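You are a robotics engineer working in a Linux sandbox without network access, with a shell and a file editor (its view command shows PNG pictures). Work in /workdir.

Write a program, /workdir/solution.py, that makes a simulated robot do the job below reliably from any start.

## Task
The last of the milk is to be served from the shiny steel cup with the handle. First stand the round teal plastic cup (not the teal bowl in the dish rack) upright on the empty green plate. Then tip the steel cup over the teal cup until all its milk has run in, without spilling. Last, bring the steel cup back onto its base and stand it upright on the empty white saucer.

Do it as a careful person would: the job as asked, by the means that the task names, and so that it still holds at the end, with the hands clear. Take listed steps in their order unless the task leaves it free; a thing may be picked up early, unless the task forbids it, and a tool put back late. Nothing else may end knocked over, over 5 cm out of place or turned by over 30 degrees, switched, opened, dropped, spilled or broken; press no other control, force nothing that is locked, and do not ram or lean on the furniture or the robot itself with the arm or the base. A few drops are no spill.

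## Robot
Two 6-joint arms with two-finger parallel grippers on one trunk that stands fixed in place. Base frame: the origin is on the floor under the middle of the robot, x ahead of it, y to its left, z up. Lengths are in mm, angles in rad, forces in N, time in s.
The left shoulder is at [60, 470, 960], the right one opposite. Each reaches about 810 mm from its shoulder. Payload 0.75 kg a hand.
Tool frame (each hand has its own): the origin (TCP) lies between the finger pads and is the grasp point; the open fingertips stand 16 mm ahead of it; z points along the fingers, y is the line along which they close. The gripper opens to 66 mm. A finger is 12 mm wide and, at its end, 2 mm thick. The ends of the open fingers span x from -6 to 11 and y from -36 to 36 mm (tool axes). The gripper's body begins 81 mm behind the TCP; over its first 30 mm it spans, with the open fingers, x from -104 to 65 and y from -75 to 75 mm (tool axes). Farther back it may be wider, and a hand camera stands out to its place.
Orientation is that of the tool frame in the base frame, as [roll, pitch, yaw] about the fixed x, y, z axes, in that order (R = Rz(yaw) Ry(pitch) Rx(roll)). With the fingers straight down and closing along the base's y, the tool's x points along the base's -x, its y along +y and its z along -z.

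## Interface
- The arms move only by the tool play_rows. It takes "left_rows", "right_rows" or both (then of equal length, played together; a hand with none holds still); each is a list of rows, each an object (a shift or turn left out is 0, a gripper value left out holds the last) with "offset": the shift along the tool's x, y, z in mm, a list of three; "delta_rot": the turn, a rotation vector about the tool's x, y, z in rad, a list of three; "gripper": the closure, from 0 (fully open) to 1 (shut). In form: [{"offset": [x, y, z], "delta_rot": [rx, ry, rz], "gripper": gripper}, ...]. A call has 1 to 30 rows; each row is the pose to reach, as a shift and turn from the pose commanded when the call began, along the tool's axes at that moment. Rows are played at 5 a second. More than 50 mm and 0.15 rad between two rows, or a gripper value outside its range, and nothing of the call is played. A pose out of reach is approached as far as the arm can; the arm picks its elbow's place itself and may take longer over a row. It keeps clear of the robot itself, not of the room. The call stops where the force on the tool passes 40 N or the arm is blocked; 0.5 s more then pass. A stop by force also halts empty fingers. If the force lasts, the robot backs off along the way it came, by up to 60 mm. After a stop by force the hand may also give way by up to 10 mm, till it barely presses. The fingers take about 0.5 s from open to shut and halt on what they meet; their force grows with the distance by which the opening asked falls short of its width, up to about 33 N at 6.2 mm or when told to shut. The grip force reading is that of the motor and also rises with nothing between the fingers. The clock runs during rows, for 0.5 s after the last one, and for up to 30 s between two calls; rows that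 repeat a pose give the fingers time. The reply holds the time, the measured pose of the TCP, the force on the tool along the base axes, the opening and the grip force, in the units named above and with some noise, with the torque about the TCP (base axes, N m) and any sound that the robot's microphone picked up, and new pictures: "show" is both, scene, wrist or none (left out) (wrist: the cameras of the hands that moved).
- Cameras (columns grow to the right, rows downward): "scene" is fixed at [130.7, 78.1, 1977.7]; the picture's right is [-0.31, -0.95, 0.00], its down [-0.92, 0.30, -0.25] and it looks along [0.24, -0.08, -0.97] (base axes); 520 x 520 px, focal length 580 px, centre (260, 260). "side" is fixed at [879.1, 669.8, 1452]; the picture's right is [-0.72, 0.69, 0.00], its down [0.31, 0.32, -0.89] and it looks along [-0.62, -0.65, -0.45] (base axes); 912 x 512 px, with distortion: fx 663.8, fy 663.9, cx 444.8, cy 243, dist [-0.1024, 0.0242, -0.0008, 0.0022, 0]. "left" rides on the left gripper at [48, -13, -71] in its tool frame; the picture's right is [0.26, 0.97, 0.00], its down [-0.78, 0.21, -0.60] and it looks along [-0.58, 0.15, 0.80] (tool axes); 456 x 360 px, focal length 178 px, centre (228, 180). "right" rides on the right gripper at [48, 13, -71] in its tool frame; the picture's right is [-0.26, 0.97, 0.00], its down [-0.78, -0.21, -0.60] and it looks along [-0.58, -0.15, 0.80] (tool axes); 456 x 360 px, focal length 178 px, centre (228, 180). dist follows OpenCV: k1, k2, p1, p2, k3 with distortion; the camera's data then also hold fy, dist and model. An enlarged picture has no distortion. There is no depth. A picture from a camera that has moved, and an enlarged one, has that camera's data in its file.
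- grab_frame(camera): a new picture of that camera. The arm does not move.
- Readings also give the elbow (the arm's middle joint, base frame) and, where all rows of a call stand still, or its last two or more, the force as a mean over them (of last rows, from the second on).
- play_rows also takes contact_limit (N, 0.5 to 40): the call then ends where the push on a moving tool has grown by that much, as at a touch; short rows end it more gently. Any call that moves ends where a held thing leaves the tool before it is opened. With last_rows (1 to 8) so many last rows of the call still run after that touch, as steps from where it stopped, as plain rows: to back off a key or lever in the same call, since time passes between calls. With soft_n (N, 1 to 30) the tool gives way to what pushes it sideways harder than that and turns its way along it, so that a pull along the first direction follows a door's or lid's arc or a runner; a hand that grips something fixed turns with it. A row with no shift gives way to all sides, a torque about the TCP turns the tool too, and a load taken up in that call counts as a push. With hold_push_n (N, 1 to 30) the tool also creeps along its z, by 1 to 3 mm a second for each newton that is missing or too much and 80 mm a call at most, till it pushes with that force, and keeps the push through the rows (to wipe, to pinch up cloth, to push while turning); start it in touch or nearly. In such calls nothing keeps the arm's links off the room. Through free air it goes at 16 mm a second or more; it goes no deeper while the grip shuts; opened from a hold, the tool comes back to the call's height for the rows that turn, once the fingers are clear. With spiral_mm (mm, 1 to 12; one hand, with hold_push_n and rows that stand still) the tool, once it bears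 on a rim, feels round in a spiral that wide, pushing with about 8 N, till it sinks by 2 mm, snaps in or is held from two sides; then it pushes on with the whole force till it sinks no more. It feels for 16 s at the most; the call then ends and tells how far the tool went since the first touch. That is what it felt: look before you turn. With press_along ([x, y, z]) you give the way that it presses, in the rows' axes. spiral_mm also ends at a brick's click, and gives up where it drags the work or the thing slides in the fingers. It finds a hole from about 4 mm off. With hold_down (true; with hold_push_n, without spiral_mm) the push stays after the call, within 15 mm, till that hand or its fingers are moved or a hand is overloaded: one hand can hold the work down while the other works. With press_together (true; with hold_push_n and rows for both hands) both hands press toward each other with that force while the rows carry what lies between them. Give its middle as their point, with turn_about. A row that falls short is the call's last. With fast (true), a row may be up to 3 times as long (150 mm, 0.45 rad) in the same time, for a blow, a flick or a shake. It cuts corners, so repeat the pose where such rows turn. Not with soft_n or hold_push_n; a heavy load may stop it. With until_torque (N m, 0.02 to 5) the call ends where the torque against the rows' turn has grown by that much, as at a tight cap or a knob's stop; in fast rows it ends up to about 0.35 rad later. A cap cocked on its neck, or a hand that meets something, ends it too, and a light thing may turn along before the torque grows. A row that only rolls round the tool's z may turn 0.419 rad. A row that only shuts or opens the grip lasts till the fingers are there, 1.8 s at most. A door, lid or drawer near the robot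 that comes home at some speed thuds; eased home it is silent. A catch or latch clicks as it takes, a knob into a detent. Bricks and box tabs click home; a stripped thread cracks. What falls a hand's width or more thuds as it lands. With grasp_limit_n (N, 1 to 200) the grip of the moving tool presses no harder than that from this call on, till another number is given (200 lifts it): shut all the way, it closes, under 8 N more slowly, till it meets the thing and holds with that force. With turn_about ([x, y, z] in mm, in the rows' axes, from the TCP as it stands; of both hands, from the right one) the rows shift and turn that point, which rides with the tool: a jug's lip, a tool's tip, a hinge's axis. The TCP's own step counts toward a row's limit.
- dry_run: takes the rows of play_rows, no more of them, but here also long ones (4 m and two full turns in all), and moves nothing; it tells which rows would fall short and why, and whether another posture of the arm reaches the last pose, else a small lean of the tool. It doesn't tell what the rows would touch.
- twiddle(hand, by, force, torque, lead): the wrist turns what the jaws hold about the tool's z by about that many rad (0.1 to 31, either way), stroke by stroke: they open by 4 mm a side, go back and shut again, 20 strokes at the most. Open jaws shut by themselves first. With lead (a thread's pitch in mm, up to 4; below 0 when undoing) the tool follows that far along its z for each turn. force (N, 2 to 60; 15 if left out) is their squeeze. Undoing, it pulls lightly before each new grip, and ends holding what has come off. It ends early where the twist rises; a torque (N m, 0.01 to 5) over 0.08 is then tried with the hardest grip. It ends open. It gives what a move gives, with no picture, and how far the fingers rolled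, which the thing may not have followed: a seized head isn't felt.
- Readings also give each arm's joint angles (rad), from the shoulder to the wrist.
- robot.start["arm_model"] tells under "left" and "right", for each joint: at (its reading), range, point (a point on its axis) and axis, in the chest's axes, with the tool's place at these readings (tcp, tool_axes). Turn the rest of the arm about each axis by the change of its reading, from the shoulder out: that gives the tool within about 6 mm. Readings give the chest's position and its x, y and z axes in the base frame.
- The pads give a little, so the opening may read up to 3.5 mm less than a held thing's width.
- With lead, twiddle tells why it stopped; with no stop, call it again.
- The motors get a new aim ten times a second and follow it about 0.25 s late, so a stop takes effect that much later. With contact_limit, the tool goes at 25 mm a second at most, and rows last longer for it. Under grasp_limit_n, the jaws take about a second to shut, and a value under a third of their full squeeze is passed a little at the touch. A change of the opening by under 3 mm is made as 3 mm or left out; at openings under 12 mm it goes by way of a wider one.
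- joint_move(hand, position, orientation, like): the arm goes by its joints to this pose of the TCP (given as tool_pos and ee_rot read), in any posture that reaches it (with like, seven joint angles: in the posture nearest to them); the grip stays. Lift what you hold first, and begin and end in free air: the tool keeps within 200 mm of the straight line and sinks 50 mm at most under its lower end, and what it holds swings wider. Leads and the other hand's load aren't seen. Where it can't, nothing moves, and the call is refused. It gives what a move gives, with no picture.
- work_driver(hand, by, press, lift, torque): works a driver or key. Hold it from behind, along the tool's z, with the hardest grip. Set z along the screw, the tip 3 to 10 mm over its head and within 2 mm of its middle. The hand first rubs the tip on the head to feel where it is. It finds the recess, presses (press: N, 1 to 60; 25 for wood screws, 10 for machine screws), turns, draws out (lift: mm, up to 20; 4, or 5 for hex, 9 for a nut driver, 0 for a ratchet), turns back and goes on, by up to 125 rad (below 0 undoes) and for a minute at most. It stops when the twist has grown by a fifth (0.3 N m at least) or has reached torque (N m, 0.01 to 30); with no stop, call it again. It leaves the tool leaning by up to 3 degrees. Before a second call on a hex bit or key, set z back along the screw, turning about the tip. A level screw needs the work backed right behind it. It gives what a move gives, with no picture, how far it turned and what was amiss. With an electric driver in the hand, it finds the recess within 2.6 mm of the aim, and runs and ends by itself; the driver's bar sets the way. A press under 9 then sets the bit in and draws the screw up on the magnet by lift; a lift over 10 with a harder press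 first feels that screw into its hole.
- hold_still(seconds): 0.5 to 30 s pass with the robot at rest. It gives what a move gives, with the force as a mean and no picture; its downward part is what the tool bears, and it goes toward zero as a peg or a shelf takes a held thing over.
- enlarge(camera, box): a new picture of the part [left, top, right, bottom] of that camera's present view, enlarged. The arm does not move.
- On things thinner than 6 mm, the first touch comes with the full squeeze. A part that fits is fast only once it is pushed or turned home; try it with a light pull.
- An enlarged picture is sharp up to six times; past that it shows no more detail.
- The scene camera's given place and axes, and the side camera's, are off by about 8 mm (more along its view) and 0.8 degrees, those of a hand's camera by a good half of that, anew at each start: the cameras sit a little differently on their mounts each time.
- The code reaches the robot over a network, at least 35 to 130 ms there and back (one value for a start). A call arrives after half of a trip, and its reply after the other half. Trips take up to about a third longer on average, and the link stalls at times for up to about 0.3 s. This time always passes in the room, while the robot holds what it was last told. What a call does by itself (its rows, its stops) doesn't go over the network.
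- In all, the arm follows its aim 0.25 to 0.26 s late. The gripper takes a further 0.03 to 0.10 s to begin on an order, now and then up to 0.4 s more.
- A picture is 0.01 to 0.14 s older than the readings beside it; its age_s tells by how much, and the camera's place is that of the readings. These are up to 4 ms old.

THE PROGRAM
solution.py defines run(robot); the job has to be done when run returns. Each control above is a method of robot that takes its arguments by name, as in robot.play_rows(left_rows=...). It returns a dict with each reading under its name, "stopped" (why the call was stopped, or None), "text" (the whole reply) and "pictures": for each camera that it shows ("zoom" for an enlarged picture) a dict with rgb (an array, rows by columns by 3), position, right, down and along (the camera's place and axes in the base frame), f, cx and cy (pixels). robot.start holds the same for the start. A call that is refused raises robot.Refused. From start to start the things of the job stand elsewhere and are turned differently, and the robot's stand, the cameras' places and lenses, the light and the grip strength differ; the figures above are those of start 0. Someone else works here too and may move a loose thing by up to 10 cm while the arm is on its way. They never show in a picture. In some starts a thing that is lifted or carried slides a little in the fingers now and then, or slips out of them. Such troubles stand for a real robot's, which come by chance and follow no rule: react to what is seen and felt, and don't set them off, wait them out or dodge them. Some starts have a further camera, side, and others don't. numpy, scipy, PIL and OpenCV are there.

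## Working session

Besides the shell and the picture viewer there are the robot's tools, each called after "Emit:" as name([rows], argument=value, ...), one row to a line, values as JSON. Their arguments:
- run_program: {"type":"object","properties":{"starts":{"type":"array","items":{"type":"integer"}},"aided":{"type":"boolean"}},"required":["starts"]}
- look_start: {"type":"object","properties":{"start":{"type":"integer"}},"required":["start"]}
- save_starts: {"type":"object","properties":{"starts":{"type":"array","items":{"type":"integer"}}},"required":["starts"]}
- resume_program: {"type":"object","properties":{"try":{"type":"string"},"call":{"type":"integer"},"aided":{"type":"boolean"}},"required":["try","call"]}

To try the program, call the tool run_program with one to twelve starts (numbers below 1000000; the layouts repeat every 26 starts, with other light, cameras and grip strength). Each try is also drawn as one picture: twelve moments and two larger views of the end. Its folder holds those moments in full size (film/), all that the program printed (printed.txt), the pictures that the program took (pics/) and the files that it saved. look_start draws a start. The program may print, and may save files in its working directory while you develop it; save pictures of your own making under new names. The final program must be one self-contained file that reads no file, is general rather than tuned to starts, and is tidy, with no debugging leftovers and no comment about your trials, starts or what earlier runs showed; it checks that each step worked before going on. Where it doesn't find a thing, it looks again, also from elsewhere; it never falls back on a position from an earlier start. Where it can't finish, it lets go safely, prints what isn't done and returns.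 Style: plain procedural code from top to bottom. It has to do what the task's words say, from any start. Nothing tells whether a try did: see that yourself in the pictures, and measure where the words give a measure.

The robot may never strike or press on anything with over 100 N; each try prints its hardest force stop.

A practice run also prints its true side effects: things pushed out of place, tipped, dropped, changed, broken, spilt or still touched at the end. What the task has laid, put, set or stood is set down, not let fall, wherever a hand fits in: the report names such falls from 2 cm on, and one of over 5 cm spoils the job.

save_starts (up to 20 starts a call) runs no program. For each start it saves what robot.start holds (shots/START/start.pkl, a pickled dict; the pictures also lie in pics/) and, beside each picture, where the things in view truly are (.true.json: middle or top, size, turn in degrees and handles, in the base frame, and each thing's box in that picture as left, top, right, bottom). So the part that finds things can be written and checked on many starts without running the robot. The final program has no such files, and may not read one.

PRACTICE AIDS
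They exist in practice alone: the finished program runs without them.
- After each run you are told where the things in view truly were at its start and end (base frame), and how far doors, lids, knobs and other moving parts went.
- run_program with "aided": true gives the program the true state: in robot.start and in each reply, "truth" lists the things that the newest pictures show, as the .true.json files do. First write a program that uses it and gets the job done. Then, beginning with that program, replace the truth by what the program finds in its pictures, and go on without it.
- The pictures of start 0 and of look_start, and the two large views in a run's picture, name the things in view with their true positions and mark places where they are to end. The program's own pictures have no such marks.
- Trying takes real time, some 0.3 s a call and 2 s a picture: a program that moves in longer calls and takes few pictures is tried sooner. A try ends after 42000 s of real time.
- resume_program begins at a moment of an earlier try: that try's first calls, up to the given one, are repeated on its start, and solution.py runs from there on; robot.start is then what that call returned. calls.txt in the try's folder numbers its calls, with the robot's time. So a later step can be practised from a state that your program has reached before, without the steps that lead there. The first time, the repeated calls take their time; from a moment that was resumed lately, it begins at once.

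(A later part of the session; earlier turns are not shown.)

```bash
cd /workdir && sed -n 1,340p dev/p3.py
```

```text
# ---------------------------------------------------------------- grasps and plans

def rim_grip(kind, around, side, flip, slant, depth, radius, lead, price):
    """One finger inside the wall and one outside; the slant leans the hand along the wall for a longer reach."""
    (low_r, low_z), (top_r, top_z) = SHAPES[kind]["outline"][-2:]
    out, along, slant = compass(around), side * compass(around + np.pi / 2), np.radians(slant)
    down = unit((low_r - top_r) * out + (low_z - top_z) * UP)
    tip = top_z * UP + radius * out + depth * down + lead * along
    grasp = frame(tip, np.cos(slant) * down + np.sin(slant) * along, flip * np.cross(down, along))
    return {"kind": kind, "grasp": grasp @ shift([-2.5, 0, -16]), "way": (depth + 22) * down,
            "opening": 30.0 if kind == "cup" else 26.0, "side": 0, "roll": 0, "cost": price}


def handle_grip(side, swing=-0.1, pitch=POURING_PITCH):
    """One finger through the handle to bear its top bar, the other on it. Side 1 has the pot to the hand's right."""
    fingers = np.cos(pitch) * compass(side * (swing - np.pi / 2)) - np.sin(pitch) * UP
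    grasp = frame(np.array([52.2, 0, 74.9]), fingers, np.cross(fingers, HANDLE[1] - HANDLE[0]))
    return {"kind": "pot", "grasp": grasp @ shift(7 * UP), "way": 48 * fingers, "opening": 24.0,
            "side": side, "roll": side * (pitch == POURING_PITCH), "cost": 4 * (swing + 0.1) ** 2}


def rim_grips(kind):
    grips = [rim_grip(kind, around, side, flip, *shape) for around in np.radians(np.arange(0, 360, 15))
             for shape in RIM_GRIPS[kind] for side in ((1, -1) if shape[0] else (1,)) for flip in (1, -1)]
    return [grip for grip in grips if grip["grasp"][2, 0] < 0.3]


def pouring_grips():
    return [handle_grip(side, swing) for side in (1, -1) for swing in SWINGS[:-1]]


def turning_grips():
    steep = [handle_grip(side, swing, pitch) for side in (1, -1) for swing in SWINGS for pitch in TURNING_PITCHES]
    return rim_grips("pot") + steep


def approach(grip, thing):
    """The tool's poses on its way in: for a close look, at the ready and in the grasp."""
    ready = thing @ shift(-grip["way"]) @ grip["grasp"]
    back = 55 if grip["kind"] == "cup" else 32
    return [raised(ready @ shift(-back * UP), 10), ready, thing @ grip["grasp"]]


def own(grip):
    return ("pot", "handle") if grip["kind"] == "pot" else ("cup",)


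def taking_cost(hand, grip, thing):
    tools = approach(grip, thing)
    if inverse(hand, tools[-1])[3] * grip["roll"] < -0.8:
        return np.inf
    price = grip["cost"] + cost(hand, tools, own(grip) if grip["side"] else (grip["kind"],), grip["opening"])
    if price < np.inf:
        view = moved_camera(state["lens"][hand], tools[1])
        rim = project(view, at(thing, circle(*SHAPES[grip["kind"]]["outline"][-1], n=24)))
        price += 3 * np.mean(np.any((rim < 0) | (rim > view["rgb"].shape[1::-1]), axis=1)) ** 2
        price += 4 * max(1 - min(slack(inverse(hand, tool))[2] for tool in tools[1:]) / 0.4, 0) ** 2
        price += sum(other == hand and steps(tool, tools[-1], 30, 0.2) == 1 for other, tool in state["failed"])
    return price


def ways_to_take(grips):
    """(cost, hand, grip) for those of the grips that an arm can take now, the cheapest first."""
    options = [(taking_cost(hand, grip, world[grip["kind"]]), hand, grip) for hand in SIDE for grip in grips]
    return sorted((o for o in options if o[0] < np.inf), key=lambda o: o[0])


def holding_cost(hand, grip, things):
    """The cost of holding the thing up in these poses. To pour, the forearm has to stay rolled to one side."""
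    tools, spare = [T @ grip["grasp"] for T in things], -overload(hand, grip, things)
    joints = np.array([inverse(hand, tool) for tool in tools])
    if spare < 0 or np.min(joints[:, 3] * grip["roll"]) < 0:
        return np.inf
    stretch = max(1 - joints[:, 2].min(), 0) / (0.4 if grip["kind"] == "cup" else 0.15)
    return cost(hand, tools, own(grip), grip["opening"]) + max(1 - spare / 25, 0) ** 2 + stretch ** 2


def in_clear_area(place):
    """The counter is known to be clear only among the places where the job's things have been seen."""
    hull = cv2.convexHull(np.float32(state["area"]))
    return place[0] > 330 and cv2.pointPolygonTest(hull, place[:2].tolist(), True) > -40


def sliding_cost(hand, grip, start, goal):
    way = between(start, goal, 25, 0.3)
    if min(body_room("pot", T) for T in way) < min(8, body_room("pot", start) - 1):
        return np.inf
    tools = [T @ grip["grasp"] for T in [start] + way] + [approach(grip, goal)[1]]
    return cost(hand, tools, own(grip), grip["opening"])


def lifting_place(hand, grip, pot, margin=6):
    """The cost and the pose to which a far pot is first drawn along the counter, so that the shoulder can lift it."""
    for far in range(0, 200, 15):
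        options = []
        for way in SLIDES:
            place = pot[:3, 3] + far * compass(way)
            goal = upright(place, yaw(pot) + bearing(place - SHOULDER[hand]) - bearing(pot[:3, 3] - SHOULDER[hand]))
            spare = -overload(hand, grip, [goal])
            if spare > margin and (far == 0 or in_clear_area(place)):
                options.append((far / 70 + sliding_cost(hand, grip, pot, goal) - min(spare, 20) / 200, goal))
        if cheapest(options)[1] is not None:
            return cheapest(options)
    return np.inf, None


def best_stand(hand, grip, dish):
    """The cost and the pose of the thing when it is stood in a dish, turned as suits the arm."""
    thing, place, options = world[grip["kind"]], world[dish][:3, 3] + WELL * UP, []
    straight = yaw(thing) - bearing(thing[:3, 3] - SHOULDER[hand]) + bearing(place - SHOULDER[hand])
    for swing in np.radians(np.arange(-180, 180, 12) if grip["side"] else np.arange(-84, 85, 12)):
        T = upright(place, straight + swing)
        options.append((holding_cost(hand, grip, [T, raised(T, 45)]) + (0.02 if grip["side"] else 0.2) * swing ** 2, T))
    return cheapest(options)


def tipped(grasp, cup, heading, tilt, gap):
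    """The pot's pose with its lip just past the cup's middle, that gap over its rim, and the gripper off the plate."""
    T = turn(-np.radians(tilt) * Y)
    T = turn((heading - bearing((T @ grasp)[:3, 2])) * UP) @ T
    place = cup + LIP_AHEAD * np.cross(UP, T[:3, 1]) - at(T, LIP)
    place[2] = cup[2] + max(SHAPES["cup"]["outline"][-1][1] + gap - at(T, skin("pot", 24))[:, 2].min(),
                            27 - np.min(at(T @ grasp, GRIPPER[:, :3])[:, 2] - GRIPPER[:, 3]))
    return shift(place) @ T


def pour_poses(grip, cup, heading):
    return [tipped(grip["grasp"], cup, heading, tilt, gap) for tilt, gap, _ in POUR[:3] + POUR[4:]]


def best_pour(hand, grip):
    """The cost of pouring, and the heading of the hand for it."""
    cup = world["cup"][:3, 3]
    headings = bearing(cup - SHOULDER[hand]) + grip["side"] * np.radians(np.arange(16, 95, 8))
    return cheapest((holding_cost(hand, grip, pour_poses(grip, cup, heading)), heading) for heading in headings)


def serving_cost(hand, grip):
    """The cost of what is left to do once the pot is held by its handle. The other hand can take over after pouring."""
    stand = best_stand(hand, grip, "saucer")[0]
    return stand if state["poured"] else best_pour(hand, grip)[0] + min(stand, 6)


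def serving_costs():
    return {(hand, side): serving_cost(hand, handle_grip(side)) for hand in SIDE for side in (1, -1)}


def free_places(kind):
    """Poses near where the thing stood in which it would touch nothing, each with a cost for how much they differ."""
    thing = world[kind]
    here = np.r_[thing[:2, 3], COUNTER]
    others = [here + far * compass(way) for way in SLIDES for far in (45, 90, 135, 200)]
    for place in [here] + [place for place in others if in_clear_area(place)]:
        for swing in np.radians(np.arange(-168, 170, 12)):
            goal = upright(place, yaw(thing) + swing)
            if body_room(kind, goal) > min(14, body_room(kind, thing) - 1):
                yield 0.15 * swing ** 2 + apart(goal, thing) / 250, goal


def with_outlook(places):
    """Adds to each of the pot's places the cost of going on from there."""
    later = serving_costs()
    for change, goal in places:
        prices = []
        for (hand, side), rest in later.items():
            grip = handle_grip(side)
            taking = taking_cost(hand, grip, goal) + max(overload(hand, grip, [goal]) + 10, 0) / 30
            reach = (goal[:3, 3] - SHOULDER[hand])[:2]
            half_way = 8 - 3 * np.cos(yaw(goal) - bearing(reach) - 2.25 * side) + max(np.hypot(*reach) - 640, 0) / 30
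            prices.append(min(rest, 30) + min(taking, half_way))
        yield change + min(prices), goal


def turning_plan():
    """The cheapest way to turn the pot on the counter till its handle is at hand: cost, and hand, grip and goal."""
    takes = ways_to_take(turning_grips())[:80]
    goals = list(with_outlook(place for place in free_places("pot") if place[0] > 0))
    plans = [(first + rest, hand, grip, goal) for first, hand, grip in takes for rest, goal in goals]
    best = (np.inf, None)
    for bound, hand, grip, goal in sorted(plans, key=lambda plan: plan[0]):
        if bound >= best[0]:
            break
        if slack(inverse(hand, goal @ grip["grasp"])).min() > 0:
            best = cheapest([best, (bound + sliding_cost(hand, grip, world["pot"], goal), (hand, grip, goal))])
    return best


# ---------------------------------------------------------------- taking, carrying and putting down

def closer_look(hand, kind, thing, reach, turned):
    """The thing as the hand's own camera sees it, provided that it stands about as was thought."""
    tilt, strict = (0.06, 1.0) if reach > 20 else (0.045, 0.88)
    seen = sight(hand, kind, thing, reach, turned, tilt, strict=strict)
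    if seen is None and not turned:
        seen = sight(hand, kind, thing, reach, True, tilt)
    if seen is None or tilt_of(seen) > 11:
        state["missed"].append(kind)
        raise Trouble(f"the {NAMES[kind]} is not where it was")
    if apart(seen, thing) > 50 or kind == "pot" and np.cos(yaw(seen) - yaw(thing)) < np.cos(0.35):
        note(kind, seen)
        state["fresh"] = kind
        raise Trouble(f"the {NAMES[kind]} does not stand as it did")
    return seen


def home_in(hand, kind, seen, tool, reach, tolerances):
    """Looks from a tool pose, given in the thing's axes, and again from the corrected one, till two looks agree."""
    for within in tolerances:
        settle(hand, seen @ tool, max(tolerances[0], 3.5))
        before, seen = seen, closer_look(hand, kind, seen, reach, True)
        if np.linalg.norm(middle(kind, seen) - middle(kind, before)) < within:
            return seen
    raise Trouble(f"the looks at the {NAMES[kind]} do not agree")


def seat_handle(hand):
    """Shuts the fingers on the handle, and anew further in or out if their opening shows that it lies badly."""
    open_to(hand, 0, grasp_limit_n=200)
    for _ in range(3):
        short = min((opening_of(hand) - SEATED) / SPREAD, 14)
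        if abs(short) < 5 or opening_of(hand) < EMPTY:
            return
        open_to(hand, 17)
        line(hand, tool_pose(hand) @ shift(short * UP), 3)
        open_to(hand, 0)
    if opening_of(hand) > SEATED + 2.5:
        raise Trouble("the finger does not get well through the handle")


def take(hand, grip):
    """Goes in by three looks, each nearer than the last, and closes the fingers."""
    kind, origin = grip["kind"], world[grip["kind"]]
    state["stood"].discard(kind)
    state["failed"].append((hand, origin @ grip["grasp"]))
    overlook([hand], middle(kind, origin), 250)
    seen = closer_look(hand, kind, origin, 45, False)
    seen = upright(seen[:3, 3], yaw(seen))
    skew = turn((yaw(origin) - yaw(seen)) * UP if kind == "cup" else 0 * UP)
    look, ready, _ = approach(grip, skew)
    travel(hand, seen @ look)
    seen = home_in(hand, kind, seen, look, 32, (11, 11, 14))
    open_to(hand, grip["opening"])
    state["retreat"] = (hand, -0.3 * seen[:3, :3] @ skew[:3, :3] @ grip["way"])
    line(hand, seen @ ready, 10)
    if kind == "cup" and ready[2, 2] > -0.8:
        # So near and so low, the camera sees too little of the wide rim to do more than tell that it is still there.
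        settle(hand, seen @ ready)
        closer_look(hand, kind, seen, 12, True)
    else:
        seen = home_in(hand, kind, seen, ready, 12, (2.5, 2.5, 3.5, 5))
    thing = seen @ skew
    tool = thing @ grip["grasp"]
    state["retreat"] = (hand, -thing[:3, :3] @ grip["way"])
    line(hand, shift(0.3 * state["retreat"][1]) @ tool, 7)
    line(hand, tool, 4)
    settle(hand, tool, 3.5)
    if grip["side"]:
        seat_handle(hand)
    else:
        open_to(hand, 0, grasp_limit_n=14 if kind == "cup" else 200)
    tool = tool_pose(hand)
    thing = turn_about(tool[:3, 3], -lean(thing)) @ thing
    state["held"] = dict(grip, hand=hand, grasp=inv(thing) @ tool, level=thing[2, 3] - origin[2, 3])
    state["held"].update(width=opening_of(hand), aloft=False, sag=0)
    state["retreat"] = None
    check_hold()


def holding():
    return opening_of(state["held"]["hand"]) > EMPTY


def check_hold():
    """A handle that has slid may let the pot sag. It is gripped anew if the milk has not yet begun to run."""
    held = state["held"]
    if not holding():
        raise Trouble(f"the {NAMES[held['kind']]} is not in the fingers")
    if held["side"] and not held["sag"] and abs(opening_of(held["hand"]) - held["width"]) > 1.2:
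        held["sag"] = SAG
        if not state["poured"] and tilt_of(held_pose()) < 72:
            raise Trouble("the steel cup has slid in the fingers")


def headroom(thing):
    """How far the held thing and its arm would stay from all else, with the thing in this pose."""
    held = state["held"]
    thing = raised(thing, -held["level"] - held["sag"])
    return min(body_room(held["kind"], thing), clearance(held["hand"], thing @ held["grasp"], own(held)))


def slide(goal):
    """Moves the held pot along the counter; by the rim just clear of it where the arm can, since dragging tips it."""
    held, start = state["held"], held_pose()
    first, last = (raised(T, 0 if held["side"] else 10) for T in (start, raised(goal, held["level"])))
    way = between(start, first, 4, 1) + between(first, last, 4, 0.04)
    trace(held["hand"], [T @ held["grasp"] for T in way])
    note("pot", held_pose())
    check_hold()


def carry(goal):
    """Takes what is held to a pose, as low over the counter as the things on it allow."""
    held, start = state["held"], held_pose()
    hand, grasp, level = held["hand"], held["grasp"], held["level"] + held["sag"]
    options = []
    for height in LIFT + np.array([0, 15, 35, 60, 90]):
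        first, last = (raised(T, max(COUNTER + level + height - T[2, 3], 0)) for T in (start, goal))
        first = upright(first[:3, 3], yaw(first))
        for early in (0.5, 0.8, 0.2):
            midway = upright((first[:3, 3] + last[:3, 3]) / 2, yaw(first)) @ turn(early * rotation(inv(first) @ last))
            way = [first] + between(first, midway, 14, 0.07) + between(midway, last, 14, 0.07)
            joints = np.array([inverse(hand, T @ grasp) for T in way])
            if slack(joints).min() > -0.08 and np.abs(np.diff(joints, axis=0)).max() < 0.6:
                tight = max(22 - min(headroom(T) for T in way[::2]), 0)
                strain = max(overload(hand, held, way[1:] or way), 0) / 3
                options.append((height / 100 + tight + strain + abs(early - 0.5), way))
    way = cheapest(options, 20)[1]
    if way is None:
        raise Trouble(f"there is no clear way for the {NAMES[held['kind']]}")
    held["aloft"] = True
    line(hand, way[0] @ grasp, 6)
    settle(hand, way[0] @ grasp, 5)
    check_hold()
    trace(hand, [T @ grasp for T in way[1:] + between(way[-1], goal, 8, 0.05)])
    settle(hand, goal @ grasp, 4)
    check_hold()


def straight(hand, goal):
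    """The joint angles that take the tool straight to a pose."""
    return [inverse(hand, tool) for tool in between(tool_pose(hand), goal, 6, 0.1)]


def back_off():
    """Draws the hand back the way it came, lifts it by the shoulder, and opens it."""
    (hand, way), state["retreat"] = state["retreat"], None
    out = straight(hand, shift(1.15 * way) @ tool_pose(hand))
    follow(hand, out + [out[-1] - [0, lift, 0, 0, 0, 0] for lift in (0.02, 0.045, 0.07, 0.09)])
    open_to(hand, 66)
```

```bash
cd /workdir && sed -n 341,700p dev/p3.py
```

```text
def let_go():
    """A finger deep in the handle would jam if opened wide, so it is drawn part way out first, and felt to be free."""
    held = state["held"]
    hand, way = held["hand"], -held_pose()[:3, :3] @ held["way"]
    state["retreat"], state["held"] = (hand, way), None
    if held["side"]:
        start, deep = tool_pose(hand), np.clip((SEATED - opening_of(hand)) / SPREAD + 9, 6, 26)
        for opening, distances in ((17, (4, deep)), (26, (deep + 12, deep + 42))):
            open_to(hand, opening)
            for distance in distances:
                follow(hand, straight(hand, raised(start @ shift(-distance * UP), 2)))
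        state["retreat"] = (hand, 0.1 * way)
        open_to(hand, 0)
        if opening_of(hand) > EMPTY:
            state["retreat"], state["held"] = None, dict(held, aloft=True, sag=SAG)
            raise Trouble("the steel cup still hangs on the finger")
    else:
        open_to(hand, held["opening"] + 2)
    back_off()


def lower(spot):
    """Lowers what is held in small steps till the arm no longer sinks, and takes the push off again.

    Friction also stalls the arm, so the higher it is, the more steps have to stall. A rim tilts before it stalls one.
    """
    held = state["held"]
    hand = held["hand"]
    sink, depth = (1.4, 32) if held["side"] else (2.3, 2 if held["kind"] == "cup" else 18)
    line(hand, raised(spot, max(held_pose()[2, 3] - spot[2, 3] - 11, -2)) @ held["grasp"], 4)
    stalled = 0.0
    for _ in range(40):
        before = held_pose()[2, 3]
        if stalled > np.clip(2 + (before - spot[2, 3]) / 5, 2.4, 6) or before < spot[2, 3] - depth:
            break
        try:
            line(hand, shift(-3 * UP) @ tool_pose(hand), 3)
        except Stopped:
            return
        stalled = max(stalled + 1 - max(before - held_pose()[2, 3], 0) / sink, 0)
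    play(hand, [{"offset": (2.5 * stalled * tool_pose(hand)[2, :3]).tolist()}])


def put_down(spot):
    """Makes the thing stand before letting go. A pot that hangs askew lands early, and rights itself when loosened."""
    held = state["held"]
    lower(spot)
    if held["side"] and held["sag"] and held_pose()[2, 3] > spot[2, 3] + 9:
        open_to(held["hand"], 17)
        line(held["hand"], spot @ held["grasp"], 3)
        open_to(held["hand"], 0)
        lower(spot)
    note(held["kind"], held_pose())
    let_go()


def put_back():
    """Stands what is held on the counter, near where it was taken from, so that the job can go on from there."""
    held = state["held"]
    hand, kind, thing = held["hand"], held["kind"], held_pose()
    if not held["aloft"]:
        put_down(upright(thing[:3, 3], yaw(thing)))
        return
    places = free_places(kind)
    options = [(price + holding_cost(hand, held, [goal, raised(goal, LIFT)]), goal)
               for price, goal in (with_outlook(places) if kind == "pot" else places)]
    best = (np.inf, world[kind])
    for price, goal in sorted(options, key=lambda o: o[0]):
        if price < best[0]:
            way = [raised(T, LIFT) @ held["grasp"] for T in between(raised(thing, -held["level"]), goal, 100, 0.6)]
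            best = min(best, (price + cost(hand, way, own(held), held["opening"]), goal), key=lambda o: o[0])
    spot = raised(best[1], held["level"])
    carry(raised(spot, LIFT + held["sag"]))
    put_down(spot)


# ---------------------------------------------------------------- one hand's camera guides the other hand

def post_watch(things, point, away=np.zeros(3)):
    """Brings the free hand's camera to where it will see the held thing in these poses; if it can, not along away."""
    held = state["held"]
    eye, options = OTHER[held["hand"]], []
    points, radii = map(np.concatenate, zip(*(balls(held["hand"], T @ held["grasp"]) for T in things)))
    for heading in bearing(point - SHOULDER[eye]) + np.radians(np.arange(-75, 76, 15)):
        for pitch, distance in ((0.7, 280), (0.9, 280), (1.1, 280), (0.7, 340), (0.9, 340), (0.6, 420), (0.8, 420)):
            tool = looking(eye, heading, pitch, point, distance)
            mine, my_radii = balls(eye, tool, 66.0)
            if np.min(np.linalg.norm(mine[:, None] - points, axis=2) - my_radii[:, None] - radii) < 50:
                continue
            ray = unit(at(tool, state["lens"][eye]["position"]) - point)
            aside = np.linalg.norm(np.cross(points - point, ray), axis=1) - radii
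            hidden = np.sum(np.maximum(1 - aside[(points - point) @ ray > 30] / 70, 0) ** 2) / len(things)
            price = hidden + distance / 200 + abs(pitch - 0.85) + max(compass(heading) @ away, 0)
            options.append((price + cost(eye, [tool], opening=66.0), tool))
    tool = cheapest(options)[1]
    if tool is None:
        raise Trouble("the free hand finds no place to watch from")
    travel(eye, tool)
    state["watch"] = None


def guide(base, place):
    """Sees how the held thing lies to its base, which the holding arm takes to be at place.

    Corrects the grasp for how the thing has turned in the fingers, and returns the corrected place.
    """
    held, thing, known = state["held"], held_pose(), state["watch"]
    eye, kind = OTHER[held["hand"]], held["kind"]
    guess = raised(thing, -held["level"]) if known is None else standing(known) @ shift(-place) @ thing
    reach, strict = (65, 1.0) if known is None else (20, 0.75)
    seen = sight(eye, kind, guess, reach, kind == "pot", 0.12, strict=strict)
    if seen is None:
        state["missed"].append(kind)
        held["sag"] = SAG
        raise Trouble(f"the {NAMES[kind]} is not seen in the hand")
    if known is None:
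        known = state["watch"] = sight(eye, base, world[base], 55, behind=(kind, seen), strict=0.85)
    elif not still_there(eye, base, known, (kind, seen)):
        known = None
    if known is None:
        moved = search_round(eye, base, world[base][:2, 3], 140)
        if moved is not None:
            note(base, moved)
        raise Trouble(f"the {NAMES[base]} is not where it was")
    relative, tool = inv(standing(known)) @ seen, tool_pose(held["hand"])
    if kind == "cup":
        relative = relative @ turn((yaw(thing) - yaw(relative)) * UP)
    thing = turn_about(tool[:3, 3], rotation(relative @ inv(thing))) @ thing
    held["grasp"] = inv(thing) @ tool
    place = thing[:3, 3] - relative[:3, 3]
    # A picture tells least about the distance along its view, so that is weighed against the height the arm reads.
    ray = unit(middle(kind, seen) - lens(eye)["position"])
    miss = place[2] - world[base][2, 3] - held["level"]
    if abs(miss) > 32:
        raise Trouble(f"the {NAMES[kind]} is not seen where the hand holds it")
    return place - ray * miss * ray[2] / (ray[2] ** 2 + 0.8)


def stand_on(dish):
    """Stands what is held in the middle of a dish, and checks that it stays there."""
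    held = state["held"]
    hand, kind = held["hand"], held["kind"]
    park(OTHER[hand])
    spot = best_stand(hand, held, dish)[1]
    if spot is None:
        raise Trouble(f"the {hand} arm does not reach the {NAMES[dish]}")
    place = world[dish][:3, 3] + held["level"] * UP
    carry(upright(place + (52 + held["sag"] / 2) * UP, yaw(spot)))
    post_watch([spot, raised(spot, 40 + held["sag"] / 2)], spot[:3, 3] + 40 * UP)
    within = 8 if kind == "cup" else 3.5
    for _ in range(5):
        place = guide(dish, place)
        spot = upright(place + WELL * UP, yaw(spot))
        if steps(held_pose(), raised(spot, 15), within + 2, 0.06) == 1 and apart(held_pose(), spot) < within:
            break
        across = raised(spot, max(held_pose()[2, 3] - spot[2, 3] - 12, 15))
        way = between(held_pose(), across, 6, 0.04) + between(across, raised(spot, 15), 6, 1)
        trace(hand, [T @ held["grasp"] for T in way])
        settle(hand, raised(spot, 15) @ held["grasp"])
    put_down(spot)
    guess = standing(state["watch"]) @ upright(WELL * UP, yaw(spot))
    seen = sight(OTHER[hand], kind, guess, 25, kind == "pot", strict=0.85)
    if seen is None or seen[:3, 2] @ guess[:3, 2] < np.cos(0.2) or apart(seen, guess) > 0.7 * LEEWAY[kind]:
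        raise Trouble(f"the {NAMES[kind]} is not seen upright in the middle of the {NAMES[dish]}")
    state["stood"].add(kind)


# ---------------------------------------------------------------- the job

def tip(cup, heading, start, end, rows):
    """Goes evenly from one (tilt, gap) over the cup to another."""
    held = state["held"]
    stages = np.linspace(start, end, rows + 1)[1:]
    trace(held["hand"], [tipped(held["grasp"], cup, heading, *stage) @ held["grasp"] for stage in stages])
    check_hold()


def pour():
    """Tips the pot low over the cup, briskly enough for a steady stream, till well past where it is empty."""
    held = state["held"]
    hand, heading = held["hand"], best_pour(held["hand"], held)[1]
    if heading is None:
        raise Trouble(f"the {hand} arm does not reach the teal cup")
    poses = pour_poses(held, world["cup"][:3, 3], heading)
    cup = world["cup"][:3, 3] + held["level"] * UP
    carry(raised(poses[0], held["level"]))
    post_watch(poses, world["cup"][:3, 3] + 80 * UP, np.cross(UP, poses[2][:3, 1]))
    cup = guide("cup", cup)
    try:
        for start, end in zip(POUR, POUR[1:]):
            poses = pour_poses(held, world["cup"][:3, 3], heading)
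            if start[0] < 70 and min(clearance(hand, T @ held["grasp"], own(held)) for T in poses) < 0:
                raise Trouble("the steel cup has turned in the fingers")
            tip(cup, heading, start[:2], end[:2], end[2])
            cup = guide("cup", cup)
            if not 70 < end[0] < 115:
                settle(hand, tipped(held["grasp"], cup, heading, *end[:2]) @ held["grasp"], 3)
        state["reading"] = state["robot"].hold_still(seconds=4)
        state["poured"] = tilt_of(held_pose()) > 112
    finally:
        if holding():
            tilt = tilt_of(held_pose())
            tip(cup, heading, (tilt, 12), (tilt, 30), 4)
            tip(cup, heading, (tilt, 30), (0, 50), int(tilt / 4) + 1)
    if not state["poured"]:
        raise Trouble("the steel cup was not tipped far enough")


def cup_to_plate():
    takes = ways_to_take(rim_grips("cup"))[:40]
    choice = cheapest((price + best_stand(hand, grip, "plate")[0], (hand, grip)) for price, hand, grip in takes)[1]
    if choice is None:
        raise Trouble("neither arm reaches both the teal cup and the green plate")
    take(*choice)
    stand_on("plate")


def serve():
    """Takes the pot by its handle, pours if that is still to do and stands it on the saucer; or first turns it."""
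    options = [(taking + lifting_place(hand, grip, world["pot"])[0] + serving_cost(hand, grip), (hand, grip))
               for taking, hand, grip in ways_to_take(pouring_grips())]
    price, choice = cheapest(options)
    if price > min(serving_costs().values()) + 1.5:
        turning_price, turning = turning_plan()
        if turning_price + 1.5 + state["turns"] < price:
            hand, grip, goal = turning
            take(hand, grip)
            state["turns"] += 1
            slide(goal)
            put_back()
            return
    if choice is None:
        raise Trouble("neither arm can take the steel cup and do the rest with it")
    take(*choice)
    held = state["held"]
    pot = raised(held_pose(), -held["level"])
    places = [lifting_place(held["hand"], held, pot, margin) for margin in (6, -8)]
    nearer = cheapest((price + 2 * k, place) for k, (price, place) in enumerate(places))[1]
    if nearer is None:
        raise Trouble("the steel cup stands too far away to be lifted")
    if apart(nearer, pot) > 5:
        slide(nearer)
    if not state["poured"]:
        pour()
    stand_on("saucer")


def clear_hands():
    """Puts back what is still held and takes both hands away from the things."""
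    if state["held"]:
        hand = state["held"]["hand"]
        open_to(hand, 0)
        if holding():
            park(OTHER[hand])
            put_back()
        else:
            let_go()
    if state["retreat"]:
        back_off()
    for hand in SIDE:
        park(hand)


def undone():
    checks = [(stands_on("cup", "plate"), "the teal cup does not stand on the green plate"),
              (state["poured"], "the milk is not poured"),
              (stands_on("pot", "saucer"), "the steel cup does not stand on the saucer")]
    return [words for done, words in checks if not done]


def give_up(robot):
    """Lets go as safely as can be: where it is held, if the thing can't be put back."""
    for attempt in range(4):
        try:
            if attempt > 1 and state["held"]:
                thing = held_pose()
                put_down(upright(np.r_[thing[:2, 3], COUNTER + state["held"]["level"]], yaw(thing)))
            clear_hands()
            return
        except (Trouble, robot.Refused) as trouble:
            print("The hands are not yet clear, because", trouble)


def run(robot):
    world.clear()
    state.update(robot=robot, reading=robot.start, held=None, retreat=None, watch=None, poured=False, turns=0)
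    state.update(area=[], missed=[], failed=[], stood=set(), fresh=None, aligned=False, strength=STRENGTH)
    state["drift"] = {hand: np.zeros(6) for hand in SIDE}
    state["lens"] = {hand: moved_camera(robot.start["pictures"][hand], inv(tool_pose(hand))) for hand in SIDE}
    state["lens"]["scene"] = robot.start["pictures"]["scene"]
    uncalibrated = list(SIDE)
    for _ in range(20):
        try:
            while uncalibrated:
                calibrate(uncalibrated.pop())
            clear_hands()
            for kind in ("plate", "saucer", "cup", "pot"):
                if kind != state["fresh"]:
                    find(kind)
            state.update(fresh=None, area=state["area"] + [T[:2, 3] for T in world.values()])
            if not stands_on("cup", "plate"):
                cup_to_plate()
            elif undone():
                serve()
            elif milk_in_cup():
                print("Done: the milk is in the teal cup on the green plate, and the steel cup stands on the saucer.")
                return
            else:
                print("Not done: the steel cup has been emptied, but no milk is to be seen in the teal cup.")
                return
        except (Trouble, robot.Refused) as trouble:
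            print("Trying again, because", trouble)
        if len(state["missed"]) > 11:
            break
    give_up(robot)
    print("Not done:", "; ".join(undone()) or "the last look at the result is missing")
```

```bash
cd /workdir && cat dev/wrap.py && cat dev/x/head.py && ls runs | tail -20 && cat dev/brief.sh
```

```text
# ======================= dev wrapper =======================
import builtins, pickle, sys, time, traceback
_OUT = open('out.txt', 'w', buffering=1); _LOG = []; _T = {'truth': None, 'clock': 0, 'calls': 0, 'pics': 0}
_TN = {'cup': 'plastic cup', 'plate': 'bread plate', 'saucer': 'saucer', 'pot': 'milk pot'}
np.set_printoptions(precision=1, suppress=True, linewidth=200)
def _p(*a): builtins.print(f"[{_T['clock']:6.1f} c{_T['calls']}]", *a, file=_OUT)
def print(*a): _p('PRINT', *a); builtins.print(*a)
def _true(kind):
    for t in _T['truth'] or []:
        if t['name'] == _TN[kind]: return t
def _ts(kind):
    t = _true(kind)
    if not t: return ''
    c = np.array(t['centre']); a = np.radians(t['yaw'] + (180 if kind == 'pot' else 0))
    if kind == 'pot' and t['tilt'] < 20: c = c - 18 * compass(a)
    return f"true {c[:2]} foot {t['foot_top_z'][0]} yaw {(np.degrees(a) + 180) % 360 - 180:.0f} tilt {t['tilt']}"
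def _ps(T): return 'None' if T is None else f"{T[:3, 3]} yaw {np.degrees(yaw(T)):.0f} lean {np.degrees(lean(T))[:2]}"
class _Robot:
    def __init__(s, r): s.r = r; s.start = r.start; s.Refused = r.Refused
    def __getattr__(s, name):
        def call(**k):
            _T['calls'] += 1
            r = getattr(s.r, name)(**k)
            _T['clock'] = r.get('clock', _T['clock'])
            if r.get('truth') is not None and r.get('pictures'):
                tr = r['truth']; _T['truth'] = tr['things'] if isinstance(tr, dict) else tr
            if name in ('play_rows', 'hold_still'):
                h = 'left' if 'left_rows' in k else 'right'
                extra = [l for l in r['text'].split('\n') if any(w in l.lower() for w in ('sound', 'heard', 'short', 'stopp', 'slip', 'left the'))]
                if r['stopped'] or extra: _p('   !!', r['stopped'], extra)
                if state['held'] and r[state['held']['hand'] + '_grasp_force'] < (9 if state['held']['kind'] == 'cup' else 27): _p('   ~~ weak grip', r[state['held']['hand'] + '_grasp_force'], r[state['held']['hand'] + '_opening'])
                if name == 'play_rows' and k[h + '_rows'][0].get('gripper') == 1: _p('   shut', r[h + '_opening'])
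                if _VERBOSE and name == 'play_rows':
                    _p('    ', h, len(k[h + '_rows']), np.array(r[h + '_tool_pos']), 'F', np.array(r[h + '_ft_force']), 'o', r[h + '_opening'], 'q', np.degrees(np.array(r[h + '_joint angles']))[[0, 1, 3, 4, 5, 6]])
            return r
        return call
_fit = fit
def fit(kind, guess, picture, *a):
    t = time.process_time(); score, T = _fit(kind, guess, picture, *a)
    stack = [f.name for f in traceback.extract_stack()[-7:-1] if not f.name.startswith('_') and f.name not in ('sight', 'call', 'run')]
    pic = {k: v for k, v in picture.items() if isinstance(k, str)}; pic['mask'] = pic['mask'].astype(np.uint8)
    _LOG.append(dict(pic=pic, cam=_T['cam'], kind=kind, guess=guess, args=a, T=T, score=score, tag=stack[-1], truth=_T['truth'], clock=_T['clock'], read={k: v for k, v in state['reading'].items() if k not in ('pictures', 'text', 'arm_model', 'truth')}))
    _p(f"  #{len(_LOG) - 1} {stack[-1]} {_T['cam']} {kind} {score:.2f} {_ps(T)} moved {T[:3, 3] - guess[:3, 3]} {_ts(kind)}")
    return score, T
_snap = snap
def snap(camera, *a):
    _T['cam'] = camera; _T['pics'] += 1
    return _snap(camera, *a)
def _trace(name, show=lambda *a: '', after=lambda r, *a: None):
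    f = globals()[name]
    def _g(*a, **k):
        try: _p(name, show(*a))
        except Exception as e: _p(name, 'LOGERR', repr(e))
        r = f(*a, **k)
        try: s = after(r, *a)
        except Exception as e: s = 'LOGERR ' + repr(e)
        if s: _p('  ->', s)
        return r
    globals()[name] = _g
def _peek(tag):
    if not _PEEK: return
    cam = 'side' if 'side' in _T['cams'] else 'scene'
    p = _T['cams'][cam]; p = dict(p, f=p.get('f', p.get('fx')))
    c = held_pose()[:3, 3] + 30 * held_pose()[:3, 2] if state['held'] else tool_pose(_T['hand'])[:3, 3]
    uv = project(p, c); r = 130 * pixels_per_mm(p, c); H, W = p['rgb'].shape[:2]
    box = [int(np.clip(uv[0] - r, 0, W - 30)), int(np.clip(uv[1] - r, 0, H - 30)), int(np.clip(uv[0] + r, 30, W)), int(np.clip(uv[1] + r, 30, H))]
    pic = state['robot'].enlarge(camera=cam, box=box)['pictures']['zoom']
    _LOG.append(dict(pic=pic, cam=cam, kind=None, tag=tag, truth=_T['truth'], clock=_T['clock']))
    _p(f"  #{len(_LOG) - 1} peek {tag}", _ts(state['held']['kind']) if state['held'] else '', '| held', _ps(held_pose()) if state['held'] else '')
def _own(h):
    if not _PEEK: return
    pic = state['robot'].enlarge(camera=h, box=[114, 70, 342, 250])['pictures']['zoom']
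    _LOG.append(dict(pic=pic, cam=h, kind=None, tag='own %.1f' % opening_of(h), truth=_T['truth'], clock=_T['clock']))
_trace('calibrate', lambda h: h, lambda r, h: str(state['lens'][h]['position']))
_trace('take', lambda h, g: (_T.update(hand=h), f"{h} {g['kind']} side={g.get('side')} q={np.degrees(inverse(h, world[g['kind']] @ g['grasp']))}")[1],
       lambda r, h, g: (_peek('taken'), _own(h), f"opening {opening_of(h)} level {state['held']['level']:.1f} grasp off {(inv(g['grasp']) @ state['held']['grasp'])[:3, 3]}")[2])
_trace('carry', _ps, lambda r, g: (_peek('carried'), f"{_ps(held_pose())} opening {opening_of(state['held']['hand'])}")[1])
_trace('slide', _ps, lambda r, g: (_peek('slid'), f"{_ps(held_pose())} opening {opening_of(state['held']['hand'])}")[1])
_trace('put_down', _ps, lambda r, s: _peek('put'))
_trace('let_go', lambda: (_peek('letgo'), _ps(held_pose()))[1])
_trace('guide', lambda *a: '', lambda r, *a: f"place {r} held {_ps(held_pose())}")
_trace('post_watch', lambda *a: '', lambda r, *a: (lambda h: f"{h} {tool_pose(h)[:3, 3]} q={np.degrees(inverse(h, tool_pose(h)))}")(OTHER[state['held']['hand']]))
_trace('tip', lambda c, h, a, b, n: f'to {b}')
for _n in ('pour', 'clear_hands', 'overlook'): _trace(_n)
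_trace('stand_on', lambda d: d)
def _dump():
    for e in _LOG:
        p = e['pic'] = dict(e['pic'])
        p['rgb'] = cv2.imencode('.jpg', p['rgb'], [cv2.IMWRITE_JPEG_QUALITY, 96, cv2.IMWRITE_JPEG_SAMPLING_FACTOR, cv2.IMWRITE_JPEG_SAMPLING_FACTOR_444])[1]
        if 'mask' in p: p['mask'] = cv2.imencode('.png', p['mask'].astype(np.uint8))[1]
    pickle.dump(_LOG, open('log.pkl', 'wb'))
_run = run
def run(robot):
    _T['cams'] = robot.start['pictures']
    try: _run(_Robot(robot))
    except Exception: _p(traceback.format_exc()); builtins.print('CRASH', traceback.format_exc()[-400:])
    finally:
        _p('end; pictures', _T['pics']); _dump()

# ======================= experiment =======================
import pickle
np.set_printoptions(precision=1, suppress=True, linewidth=200)
_L = []
_O = open('out.txt', 'w', buffering=1)
def P(*a): print(*a, file=_O)
def begin(robot):
    state.update(robot=robot, reading=robot.start, held=None, retreat=None, watch=None, poured=False, turns=0)
    state.update(missed=[], failed=[], stood=set(), fresh=None, aligned=False, searches=0, strength=STRENGTH)
    state["drift"] = {hand: np.zeros(6) for hand in SIDE}
    state["reading"] = robot.hold_still(seconds=0.5)
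    return min(SIDE, key=opening_of)
def tr(r):
    t = r.get('truth') or []
    t = t['things'] if isinstance(t, dict) else t
    for x in t:
        if x['name'] == 'milk pot': return x
def rep(hand, tag, box=(114, 70, 342, 250)):
    r = state['robot'].enlarge(camera=hand, box=list(box)); t = tr(r); s = state['reading']
    _L.append(dict(pic=r['pictures']['zoom'], tag=tag, truth=t, tool=tool_pose(hand)))
    P(tag, f"t {s['clock']:.1f}", tool_pose(hand)[:3, 3], 'o', opening_of(hand), 'g', s[hand + '_grasp_force'], 'F', np.array(s[hand + '_ft_force']),
      None if t is None else (t['centre'], t['foot_top_z'], t['yaw'], t['tilt']))
def dump(): pickle.dump(_L, open('x.pkl', 'wb'))
def fast(hand, tag, box=(114, 70, 342, 250)):
    r = state['robot'].enlarge(camera=hand, box=list(box)); t = tr(r)
    if hand + '_opening' in r: state['reading'] = r
    _L.append(dict(pic=r['pictures']['zoom'], tag=tag, truth=t, tool=tool_pose(hand)))
    P(tag, 't', r.get('clock'), 'z', round(tool_pose(hand)[2, 3], 1), 'o', r.get(hand + '_opening'), 'g', r.get(hand + '_grasp_force'),
      None if t is None else (t['centre'], t['foot_top_z'], t['yaw'], t['tilt']))
def boot(robot):
    begin(robot); world.clear()
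    pics = {c: robot.grab_frame(camera=c)['pictures'][c] for c in ('left', 'right', 'scene')}
    state["lens"] = {hand: moved_camera(pics[hand], inv(tool_pose(hand))) for hand in SIDE}
    state["lens"]["scene"] = pics["scene"]
    for hand in SIDE: calibrate(hand)
    state['aligned'] = True
    for kind in ("plate", "saucer", "cup", "pot"): find(kind)
def bar_grip(side, swing, pitch, zb, height=52.3):
    fingers = np.cos(pitch) * compass(side * (swing - np.pi / 2)) - np.sin(pitch) * UP
    grasp = frame(np.array([72.4, 0, height]), fingers, np.cross(HANDLE[1] - HANDLE[2], fingers))
    return {"kind": "pot", "grasp": grasp @ shift([-1.8, 0, -zb]), "way": (41 - zb) * fingers, "opening": 20.0, "side": side, "cost": 4 * (swing + 0.1) ** 2}
def top_grip(side, swing, pitch, zb, flip, x=54.0):
    fingers = np.cos(pitch) * compass(side * (swing - np.pi / 2)) - np.sin(pitch) * UP
    along = unit(HANDLE[1] - HANDLE[0]); p = HANDLE[0] + along * (x - 31) / along[0]
    grasp = frame(p, fingers, flip * np.cross(along, fingers))
    return {"kind": "pot", "grasp": grasp @ shift([-1.8, 0, -zb]), "way": (41 - zb) * fingers, "opening": 22.0, "side": side, "cost": 4 * (swing + 0.1) ** 2}
def side_pic(tag):
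    cam = 'side'
    try:
        if 'side' not in state: state['side'] = state['robot'].grab_frame(camera='side')['pictures']['side']
    except Exception: return
    p = state['side']; p = dict(p, f=p.get('f', p.get('fx')))
    c = held_pose()[:3, 3] + 40 * UP + 30 * held_pose()[:3, 0]; uv = project(p, c); r = 95 * pixels_per_mm(p, c)
    box = [int(uv[0] - r), int(uv[1] - r), int(uv[0] + r), int(uv[1] + r)]
    pic = state['robot'].enlarge(camera='side', box=box)['pictures']['zoom']; w = pic['rgb'].shape[1]
    pic['rgb'] = pic['rgb'][:, w // 2 - 320: w // 2 + 320]
    _L.append(dict(pic=pic, tag='side ' + tag, truth={'tilt': 0}))
ON_PADS = 0
def take2(hand, grip, final):
    """looks as for grip, goes in as for final"""
    kind, origin = 'pot', world['pot']
    overlook([hand], middle(kind, origin), 250)
    seen = closer_look(hand, kind, origin, 45, False)
    seen = upright(seen[:3, 3], yaw(seen))
    look, ready, _ = approach(grip, np.eye(4))
    travel(hand, seen @ look)
    seen = home_in(hand, kind, seen, look, 32, (11, 11, 14))
    open_to(hand, final["opening"])
    line(hand, seen @ ready, 10)
    seen = home_in(hand, kind, seen, ready, 12, (2.5, 2.5, 3.5, 5))
    tool = seen @ final["grasp"]; back = -seen[:3, :3] @ final["way"]
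    line(hand, shift(back) @ tool, 5, 0.06); settle(hand, shift(back) @ tool, 2)
    line(hand, shift(0.4 * back) @ tool, 6); line(hand, tool, 4); settle(hand, tool, 2)
    rep(hand, 'in')
    open_to(hand, 0, grasp_limit_n=200)
    tool = tool_pose(hand); thing = turn_about(tool[:3, 3], -lean(seen)) @ seen
    state["held"] = dict(final, hand=hand, grasp=inv(thing) @ tool, level=thing[2, 3] - origin[2, 3], width=opening_of(hand), aloft=False, sag=0)
def watch(h, n, dt=0.5):
    for k in range(n):
        state['reading'] = state['robot'].hold_still(seconds=dt); rep(h, f'  w{k}')
def hook(side, swing, pitch, zb, x=52.0, out=1):
    g = max((top_grip(side, swing, pitch, zb, f, x) for f in (1, -1)), key=lambda g: out * g['grasp'][0, 0])
    return dict(g, opening=26.0)
def bar_of(t):
    a = np.radians(t['yaw'] + 180); return np.array(t['centre']) + 54 * compass(a)
def full(h, tag, seen=None):
    r = state['robot'].grab_frame(camera=h); t = tr(r)
    _L.append(dict(pic=r['pictures'][h], tag=tag, truth=t, tool=tool_pose(h), opening=opening_of(h), seen=seen)); return t
def come_in(pitch, swing=0.0, x=50.0):
    price, h, grip = ways_to_take(pouring_grips())[0]; side = grip['side']
    kind, origin = 'pot', world['pot']
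    g = hook(side, swing, pitch, 3, x)
    P(h, side, np.degrees(inverse(h, origin @ g['grasp'])), clearance(h, origin @ g['grasp'], ('pot', 'handle')))
    overlook([h], middle(kind, origin), 250); full(h, 'over')
    seen = closer_look(h, kind, origin, 45, False)
    seen = upright(seen[:3, 3], yaw(seen))
    look, ready, _ = approach(g, np.eye(4))
    _L.append(dict(seen=seen, lens=dict(state['lens'][h], rgb=None), tag='meta', pic=dict(rgb=np.zeros((36, 45, 3), np.uint8)), grip=g, hand=h))
    travel(h, seen @ look)
    seen = home_in(h, kind, seen, look, 32, (11, 11, 14)); keep(h, 'look', seen)
    open_to(h, 26)
    line(h, seen @ ready, 10)
    seen = home_in(h, kind, seen, ready, 12, (2.5, 2.5, 3.5, 5)); keep(h, 'ready', seen)
    return h, side, seen, g
def keep(h, tag, seen):
    pic = portrait(h, 'pot', seen, 12, None)
    _L.append(dict(pic={k: v for k, v in pic.items() if isinstance(k, str)}, tag=tag, tool=tool_pose(h), opening=opening_of(h), seen=seen))
def depth_of(h, seen, x=50.0): return at(inv(tool_pose(h)) @ seen, np.array([x, 0, 75.2]))
def hold(h, g, seen):
    tool = tool_pose(h); thing = turn_about(tool[:3, 3], -lean(seen)) @ seen
    state["held"] = dict(g, hand=h, grasp=inv(thing) @ tool, level=thing[2, 3] - world['pot'][2, 3], width=opening_of(h), aloft=False, sag=0)
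BOX = (60, 40, 396, 305)
def gauge(h, want):
    for _ in range(4):
        open_to(h, 0, grasp_limit_n=10); o = opening_of(h); open_to(h, 20)
        P('   gauge', o)
        if 2 < o < 8.0: break
        line(h, tool_pose(h) @ shift(9 * UP), 3)
    depth = 3 - (7.3 - o) / 0.18
    tool = tool_pose(h) @ shift((depth - want) * UP); line(h, tool, 3); settle(h, tool, 1.2)
    open_to(h, 0, grasp_limit_n=200)
047_start44
047_start62
047_start63
047_start66
048_start66
049_start66
050_start66
051_start104
051_start107
051_start109
051_start112
051_start114
051_start115
051_start123
051_start124
051_start125
051_start126
051_start128
051_start129
052_start129
#!/bin/bash
# brief.sh RUNPREFIX : one block per start with takes, troubles and the end
cd /workdir
for d in runs/$1*; do
  echo "== $(basename $d): $(tail -1 $d/out.txt | cut -c1-30)"
  grep "take \|PRINT\|!!\|~~\|Traceback" $d/out.txt | sed 's/; the commanded.*//; s/  */ /g; s/PRINT Trying again, because/>>/; s/PRINT Done.*/DONE/; s/ q=\[.*//; s/^\[ *\([0-9]*\)\.[0-9] c\([0-9]*\)\]/c\2/; s/(the readings.*//; s/take //; s/ side=/ /' | cut -c1-110 | tr '\n' '|' | cut -c1-${2:-900}; echo
done
```

```bash
cd /workdir && grep -n "c1[6-9][0-9]\]\|c2[0-6][0-9]\]" runs/051_start129/out.txt | grep -v "^.*   #" | cut -c1-190 | head -50; ls dev/x; ls runs/052_start129; cat runs/052_start129/out.txt | head -30 | cut -c1-200
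```

```text
130:[ 217.2 c160] guide 
133:[ 217.2 c162]   -> place [ 381.2 -255.1  908.6] held [ 369.6 -306.4 1055.8] yaw -105 lean [-117.3   29.9]
134:[ 222.6 c163] tip to (np.float64(121.17287659432967), 30)
135:[ 223.9 c164] tip to (0, 50)
136:[ 231.3 c166] stand_on saucer
137:[ 235.5 c167] PRINT Trying again, because the right arm does not reach the white saucer
138:[ 235.5 c167] clear_hands 
139:[ 236.5 c168]    shut 4.9
140:[ 236.5 c168] carry [ 526.6 -109.   932.3] yaw -128 lean [0. 0.]
142:[ 245.9 c173]   -> [ 525.7 -109.6  929.4] yaw -129 lean [-0.7 -0.2] opening 4.9
143:[ 245.9 c173] put_down [ 526.6 -109.   900.3] yaw -128 lean [0. 0.]
145:[ 250.9 c180] let_go [ 527.6 -107.5  917.7] yaw -128 lean [ 1.2 -0.8]
146:[ 260.0 c187]    shut 5.2
147:[ 260.0 c187] PRINT Trying again, because the steel cup still hangs on the finger
148:[ 260.0 c187] clear_hands 
149:[ 261.0 c188]    shut 5.2
150:[ 261.0 c188] carry [ 527.6 -152.5  962.3] yaw -140 lean [0. 0.]
152:[ 267.5 c192]   -> [ 528.5 -152.2  962.9] yaw -140 lean [ 0.3 -0.2] opening 5.2
153:[ 267.5 c192] put_down [ 527.6 -152.5  900.3] yaw -140 lean [0. 0.]
155:[ 281.8 c211] let_go [ 530.9 -152.2  921.1] yaw -140 lean [ 1.5 -2.2]
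156:[ 291.4 c218]    shut 9.4
157:[ 291.4 c218] PRINT Trying again, because the steel cup still hangs on the finger
158:[ 291.4 c218] clear_hands 
159:[ 292.4 c219]    shut 9.4
160:[ 292.4 c219] carry [ 530.9 -152.2  962.3] yaw -140 lean [0. 0.]
162:[ 297.9 c223]   -> [ 531.3 -152.4  960.6] yaw -141 lean [-0.   0.1] opening 9.4
163:[ 297.9 c223] put_down [ 530.9 -152.2  900.3] yaw -140 lean [0. 0.]
165:[ 309.1 c238] let_go [ 532.5 -152.5  933.2] yaw -141 lean [ 1. -2.]
166:[ 318.2 c245]    shut 9.1
167:[ 318.2 c245] PRINT Trying again, because the steel cup still hangs on the finger
168:[ 318.2 c245] clear_hands 
169:[ 319.1 c246]    shut 9.1
170:[ 319.1 c246] carry [ 532.5 -152.5  962.3] yaw -141 lean [0. 0.]
172:[ 324.1 c250]   -> [ 533.2 -153.2  961.9] yaw -141 lean [-0.5  0.2] opening 9.1
173:[ 324.1 c250] put_down [ 532.5 -152.5  900.3] yaw -141 lean [0. 0.]
175:[ 329.9 c258] let_go [ 533.  -152.   948.4] yaw -141 lean [ 0.4 -1.6]
176:[ 339.6 c265]    shut 0.0
flow.py
head.py
ov.py
v.py
x1.py
x10.py
x11.py
x12.py
x13.py
x14.py
x15.py
x16.py
x2.py
x3.py
x4.py
x5.py
x6.py
x7.py
x8.py
x9.py
calls.txt
film
film.png
out.txt
pics
printed.txt
solution.py
x.pkl
[ 56.1  40.7  66.4 -69.8  89.9  21.1]
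[ 0.  1.  1. -1. -1.  1.]
start t 248.2 [ 499.2 -153.4  994. ] o 4.9 g 32.9 F [ 7.1 11.4 -1.2] ([508.0, -117.0, 962.0], [918.0, 1006.0], 55.0, 2)
   q [56.03, 40.77, 66.4, -69.81, 89.88, 21.34]
d0 t 249.0 [ 499.5 -153.6  993.4] o 4.9 g 32.7 F [5.8 9.6 0.1] ([509.0, -117.0, 962.0], [918.0, 1006.0], 55.0, 1)
   q [56.04, 40.71, 66.77, -69.83, 89.72, 21.85]
d1 t 249.8 [ 499.2 -153.9  992.1] o 4.9 g 32.7 F [5.8 9.5 0.8] ([509.0, -117.0, 960.0], [916.0, 1004.0], 55.0, 1)
   q [56.03, 40.7, 67.14, -69.84, 89.56, 22.25]
d2 t 250.7 [ 499.  -154.4  990.3] o 4.9 g 32.9 F [4.5 8.7 0.5] ([508.0, -117.0, 959.0], [915.0, 1002.0], 55.0, 1)
   q [56.05, 40.73, 67.19, -69.82, 89.46, 22.53]
d3 t 251.4 [ 499.  -154.1  989.7] o 4.9 g 33.0 F [2.3 5.3 1.7] ([508.0, -117.0, 958.0], [914.0, 1002.0], 55.0, 1)
   q [56.05, 40.74, 67.36, -69.82, 89.26, 23.08]
d4 t 252.3 [ 499.1 -153.9  988.6] o 4.9 g 32.8 F [2.5 4.3 2. ] ([509.0, -117.0, 957.0], [914.0, 1000.0], 54.0, 1)
   q [56.06, 40.96, 67.52, -69.85, 89.19, 23.34]
d5 t 253.1 [ 499.  -153.9  985.9] o 4.9 g 32.7 F [0.4 1.5 3.6] ([509.0, -117.0, 954.0], [911.0, 998.0], 54.0, 1)
   q [56.03, 41.32, 67.5, -69.78, 88.95, 23.63]
d6 t 253.9 [ 499.6 -153.3  982.3] o 4.9 g 33.1 F [2.3 4.2 2.9] ([509.0, -116.0, 951.0], [907.0, 994.0], 55.0, 1)
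   q [56.03, 41.41, 67.92, -69.79, 88.77, 24.11]
d7 t 254.7 [ 499.3 -153.8  979.4] o 4.9 g 33.0 F [1.9 4.3 2.5] ([508.0, -117.0, 948.0], [904.0, 991.0], 55.0, 1)
   q [56.01, 41.71, 68.15, -69.8, 88.59, 24.55]
d8 t 255.5 [ 499.4 -153.9  975.5] o 4.9 g 32.8 F [0.7 1.7 3.6] ([509.0, -117.0, 944.0], [900.0, 987.0], 55.0, 1)
   q [56.05, 41.76, 68.42, -69.9, 88.61, 25.6]
d9 t 256.3 [ 498.9 -154.3  974.2] o 4.9 g 33.4 F [2.8 6.6 4.6] ([509.0, -117.0, 943.0], [900.0, 985.0], 54.0, 0)
   q [56.04, 41.78, 68.4, -69.91, 88.6, 25.6]
d10 t 257.1 [ 499.  -154.3  974.1] o 4.9 g 33.0 F [0.  3.6 4.3] ([509.0, -117.0, 943.0], [900.0, 985.0], 54.0, 0)
   q [56.07, 41.78, 68.53, -70.11, 88.52, 25.81]
d11 t 258.0 [ 499.1 -154.1  974. ] o 4.9 g 32.9 F [1.  4.8 7. ] ([509.0, -117.0, 943.0], [900.0, 985.0], 54.0, 0)
   q [56.08, 41.82, 68.61, -70.34, 88.51, 25.84]
d12 t 258.8 [ 499.3 -154.1  974. ] o 4.9 g 32.6 F [0.  3.7 8.9] ([509.0, -117.0, 943.0], [900.0, 985.0], 54.0, 0)
   q [56.05, 41.89, 68.65, -70.57, 88.39, 26.0]
```

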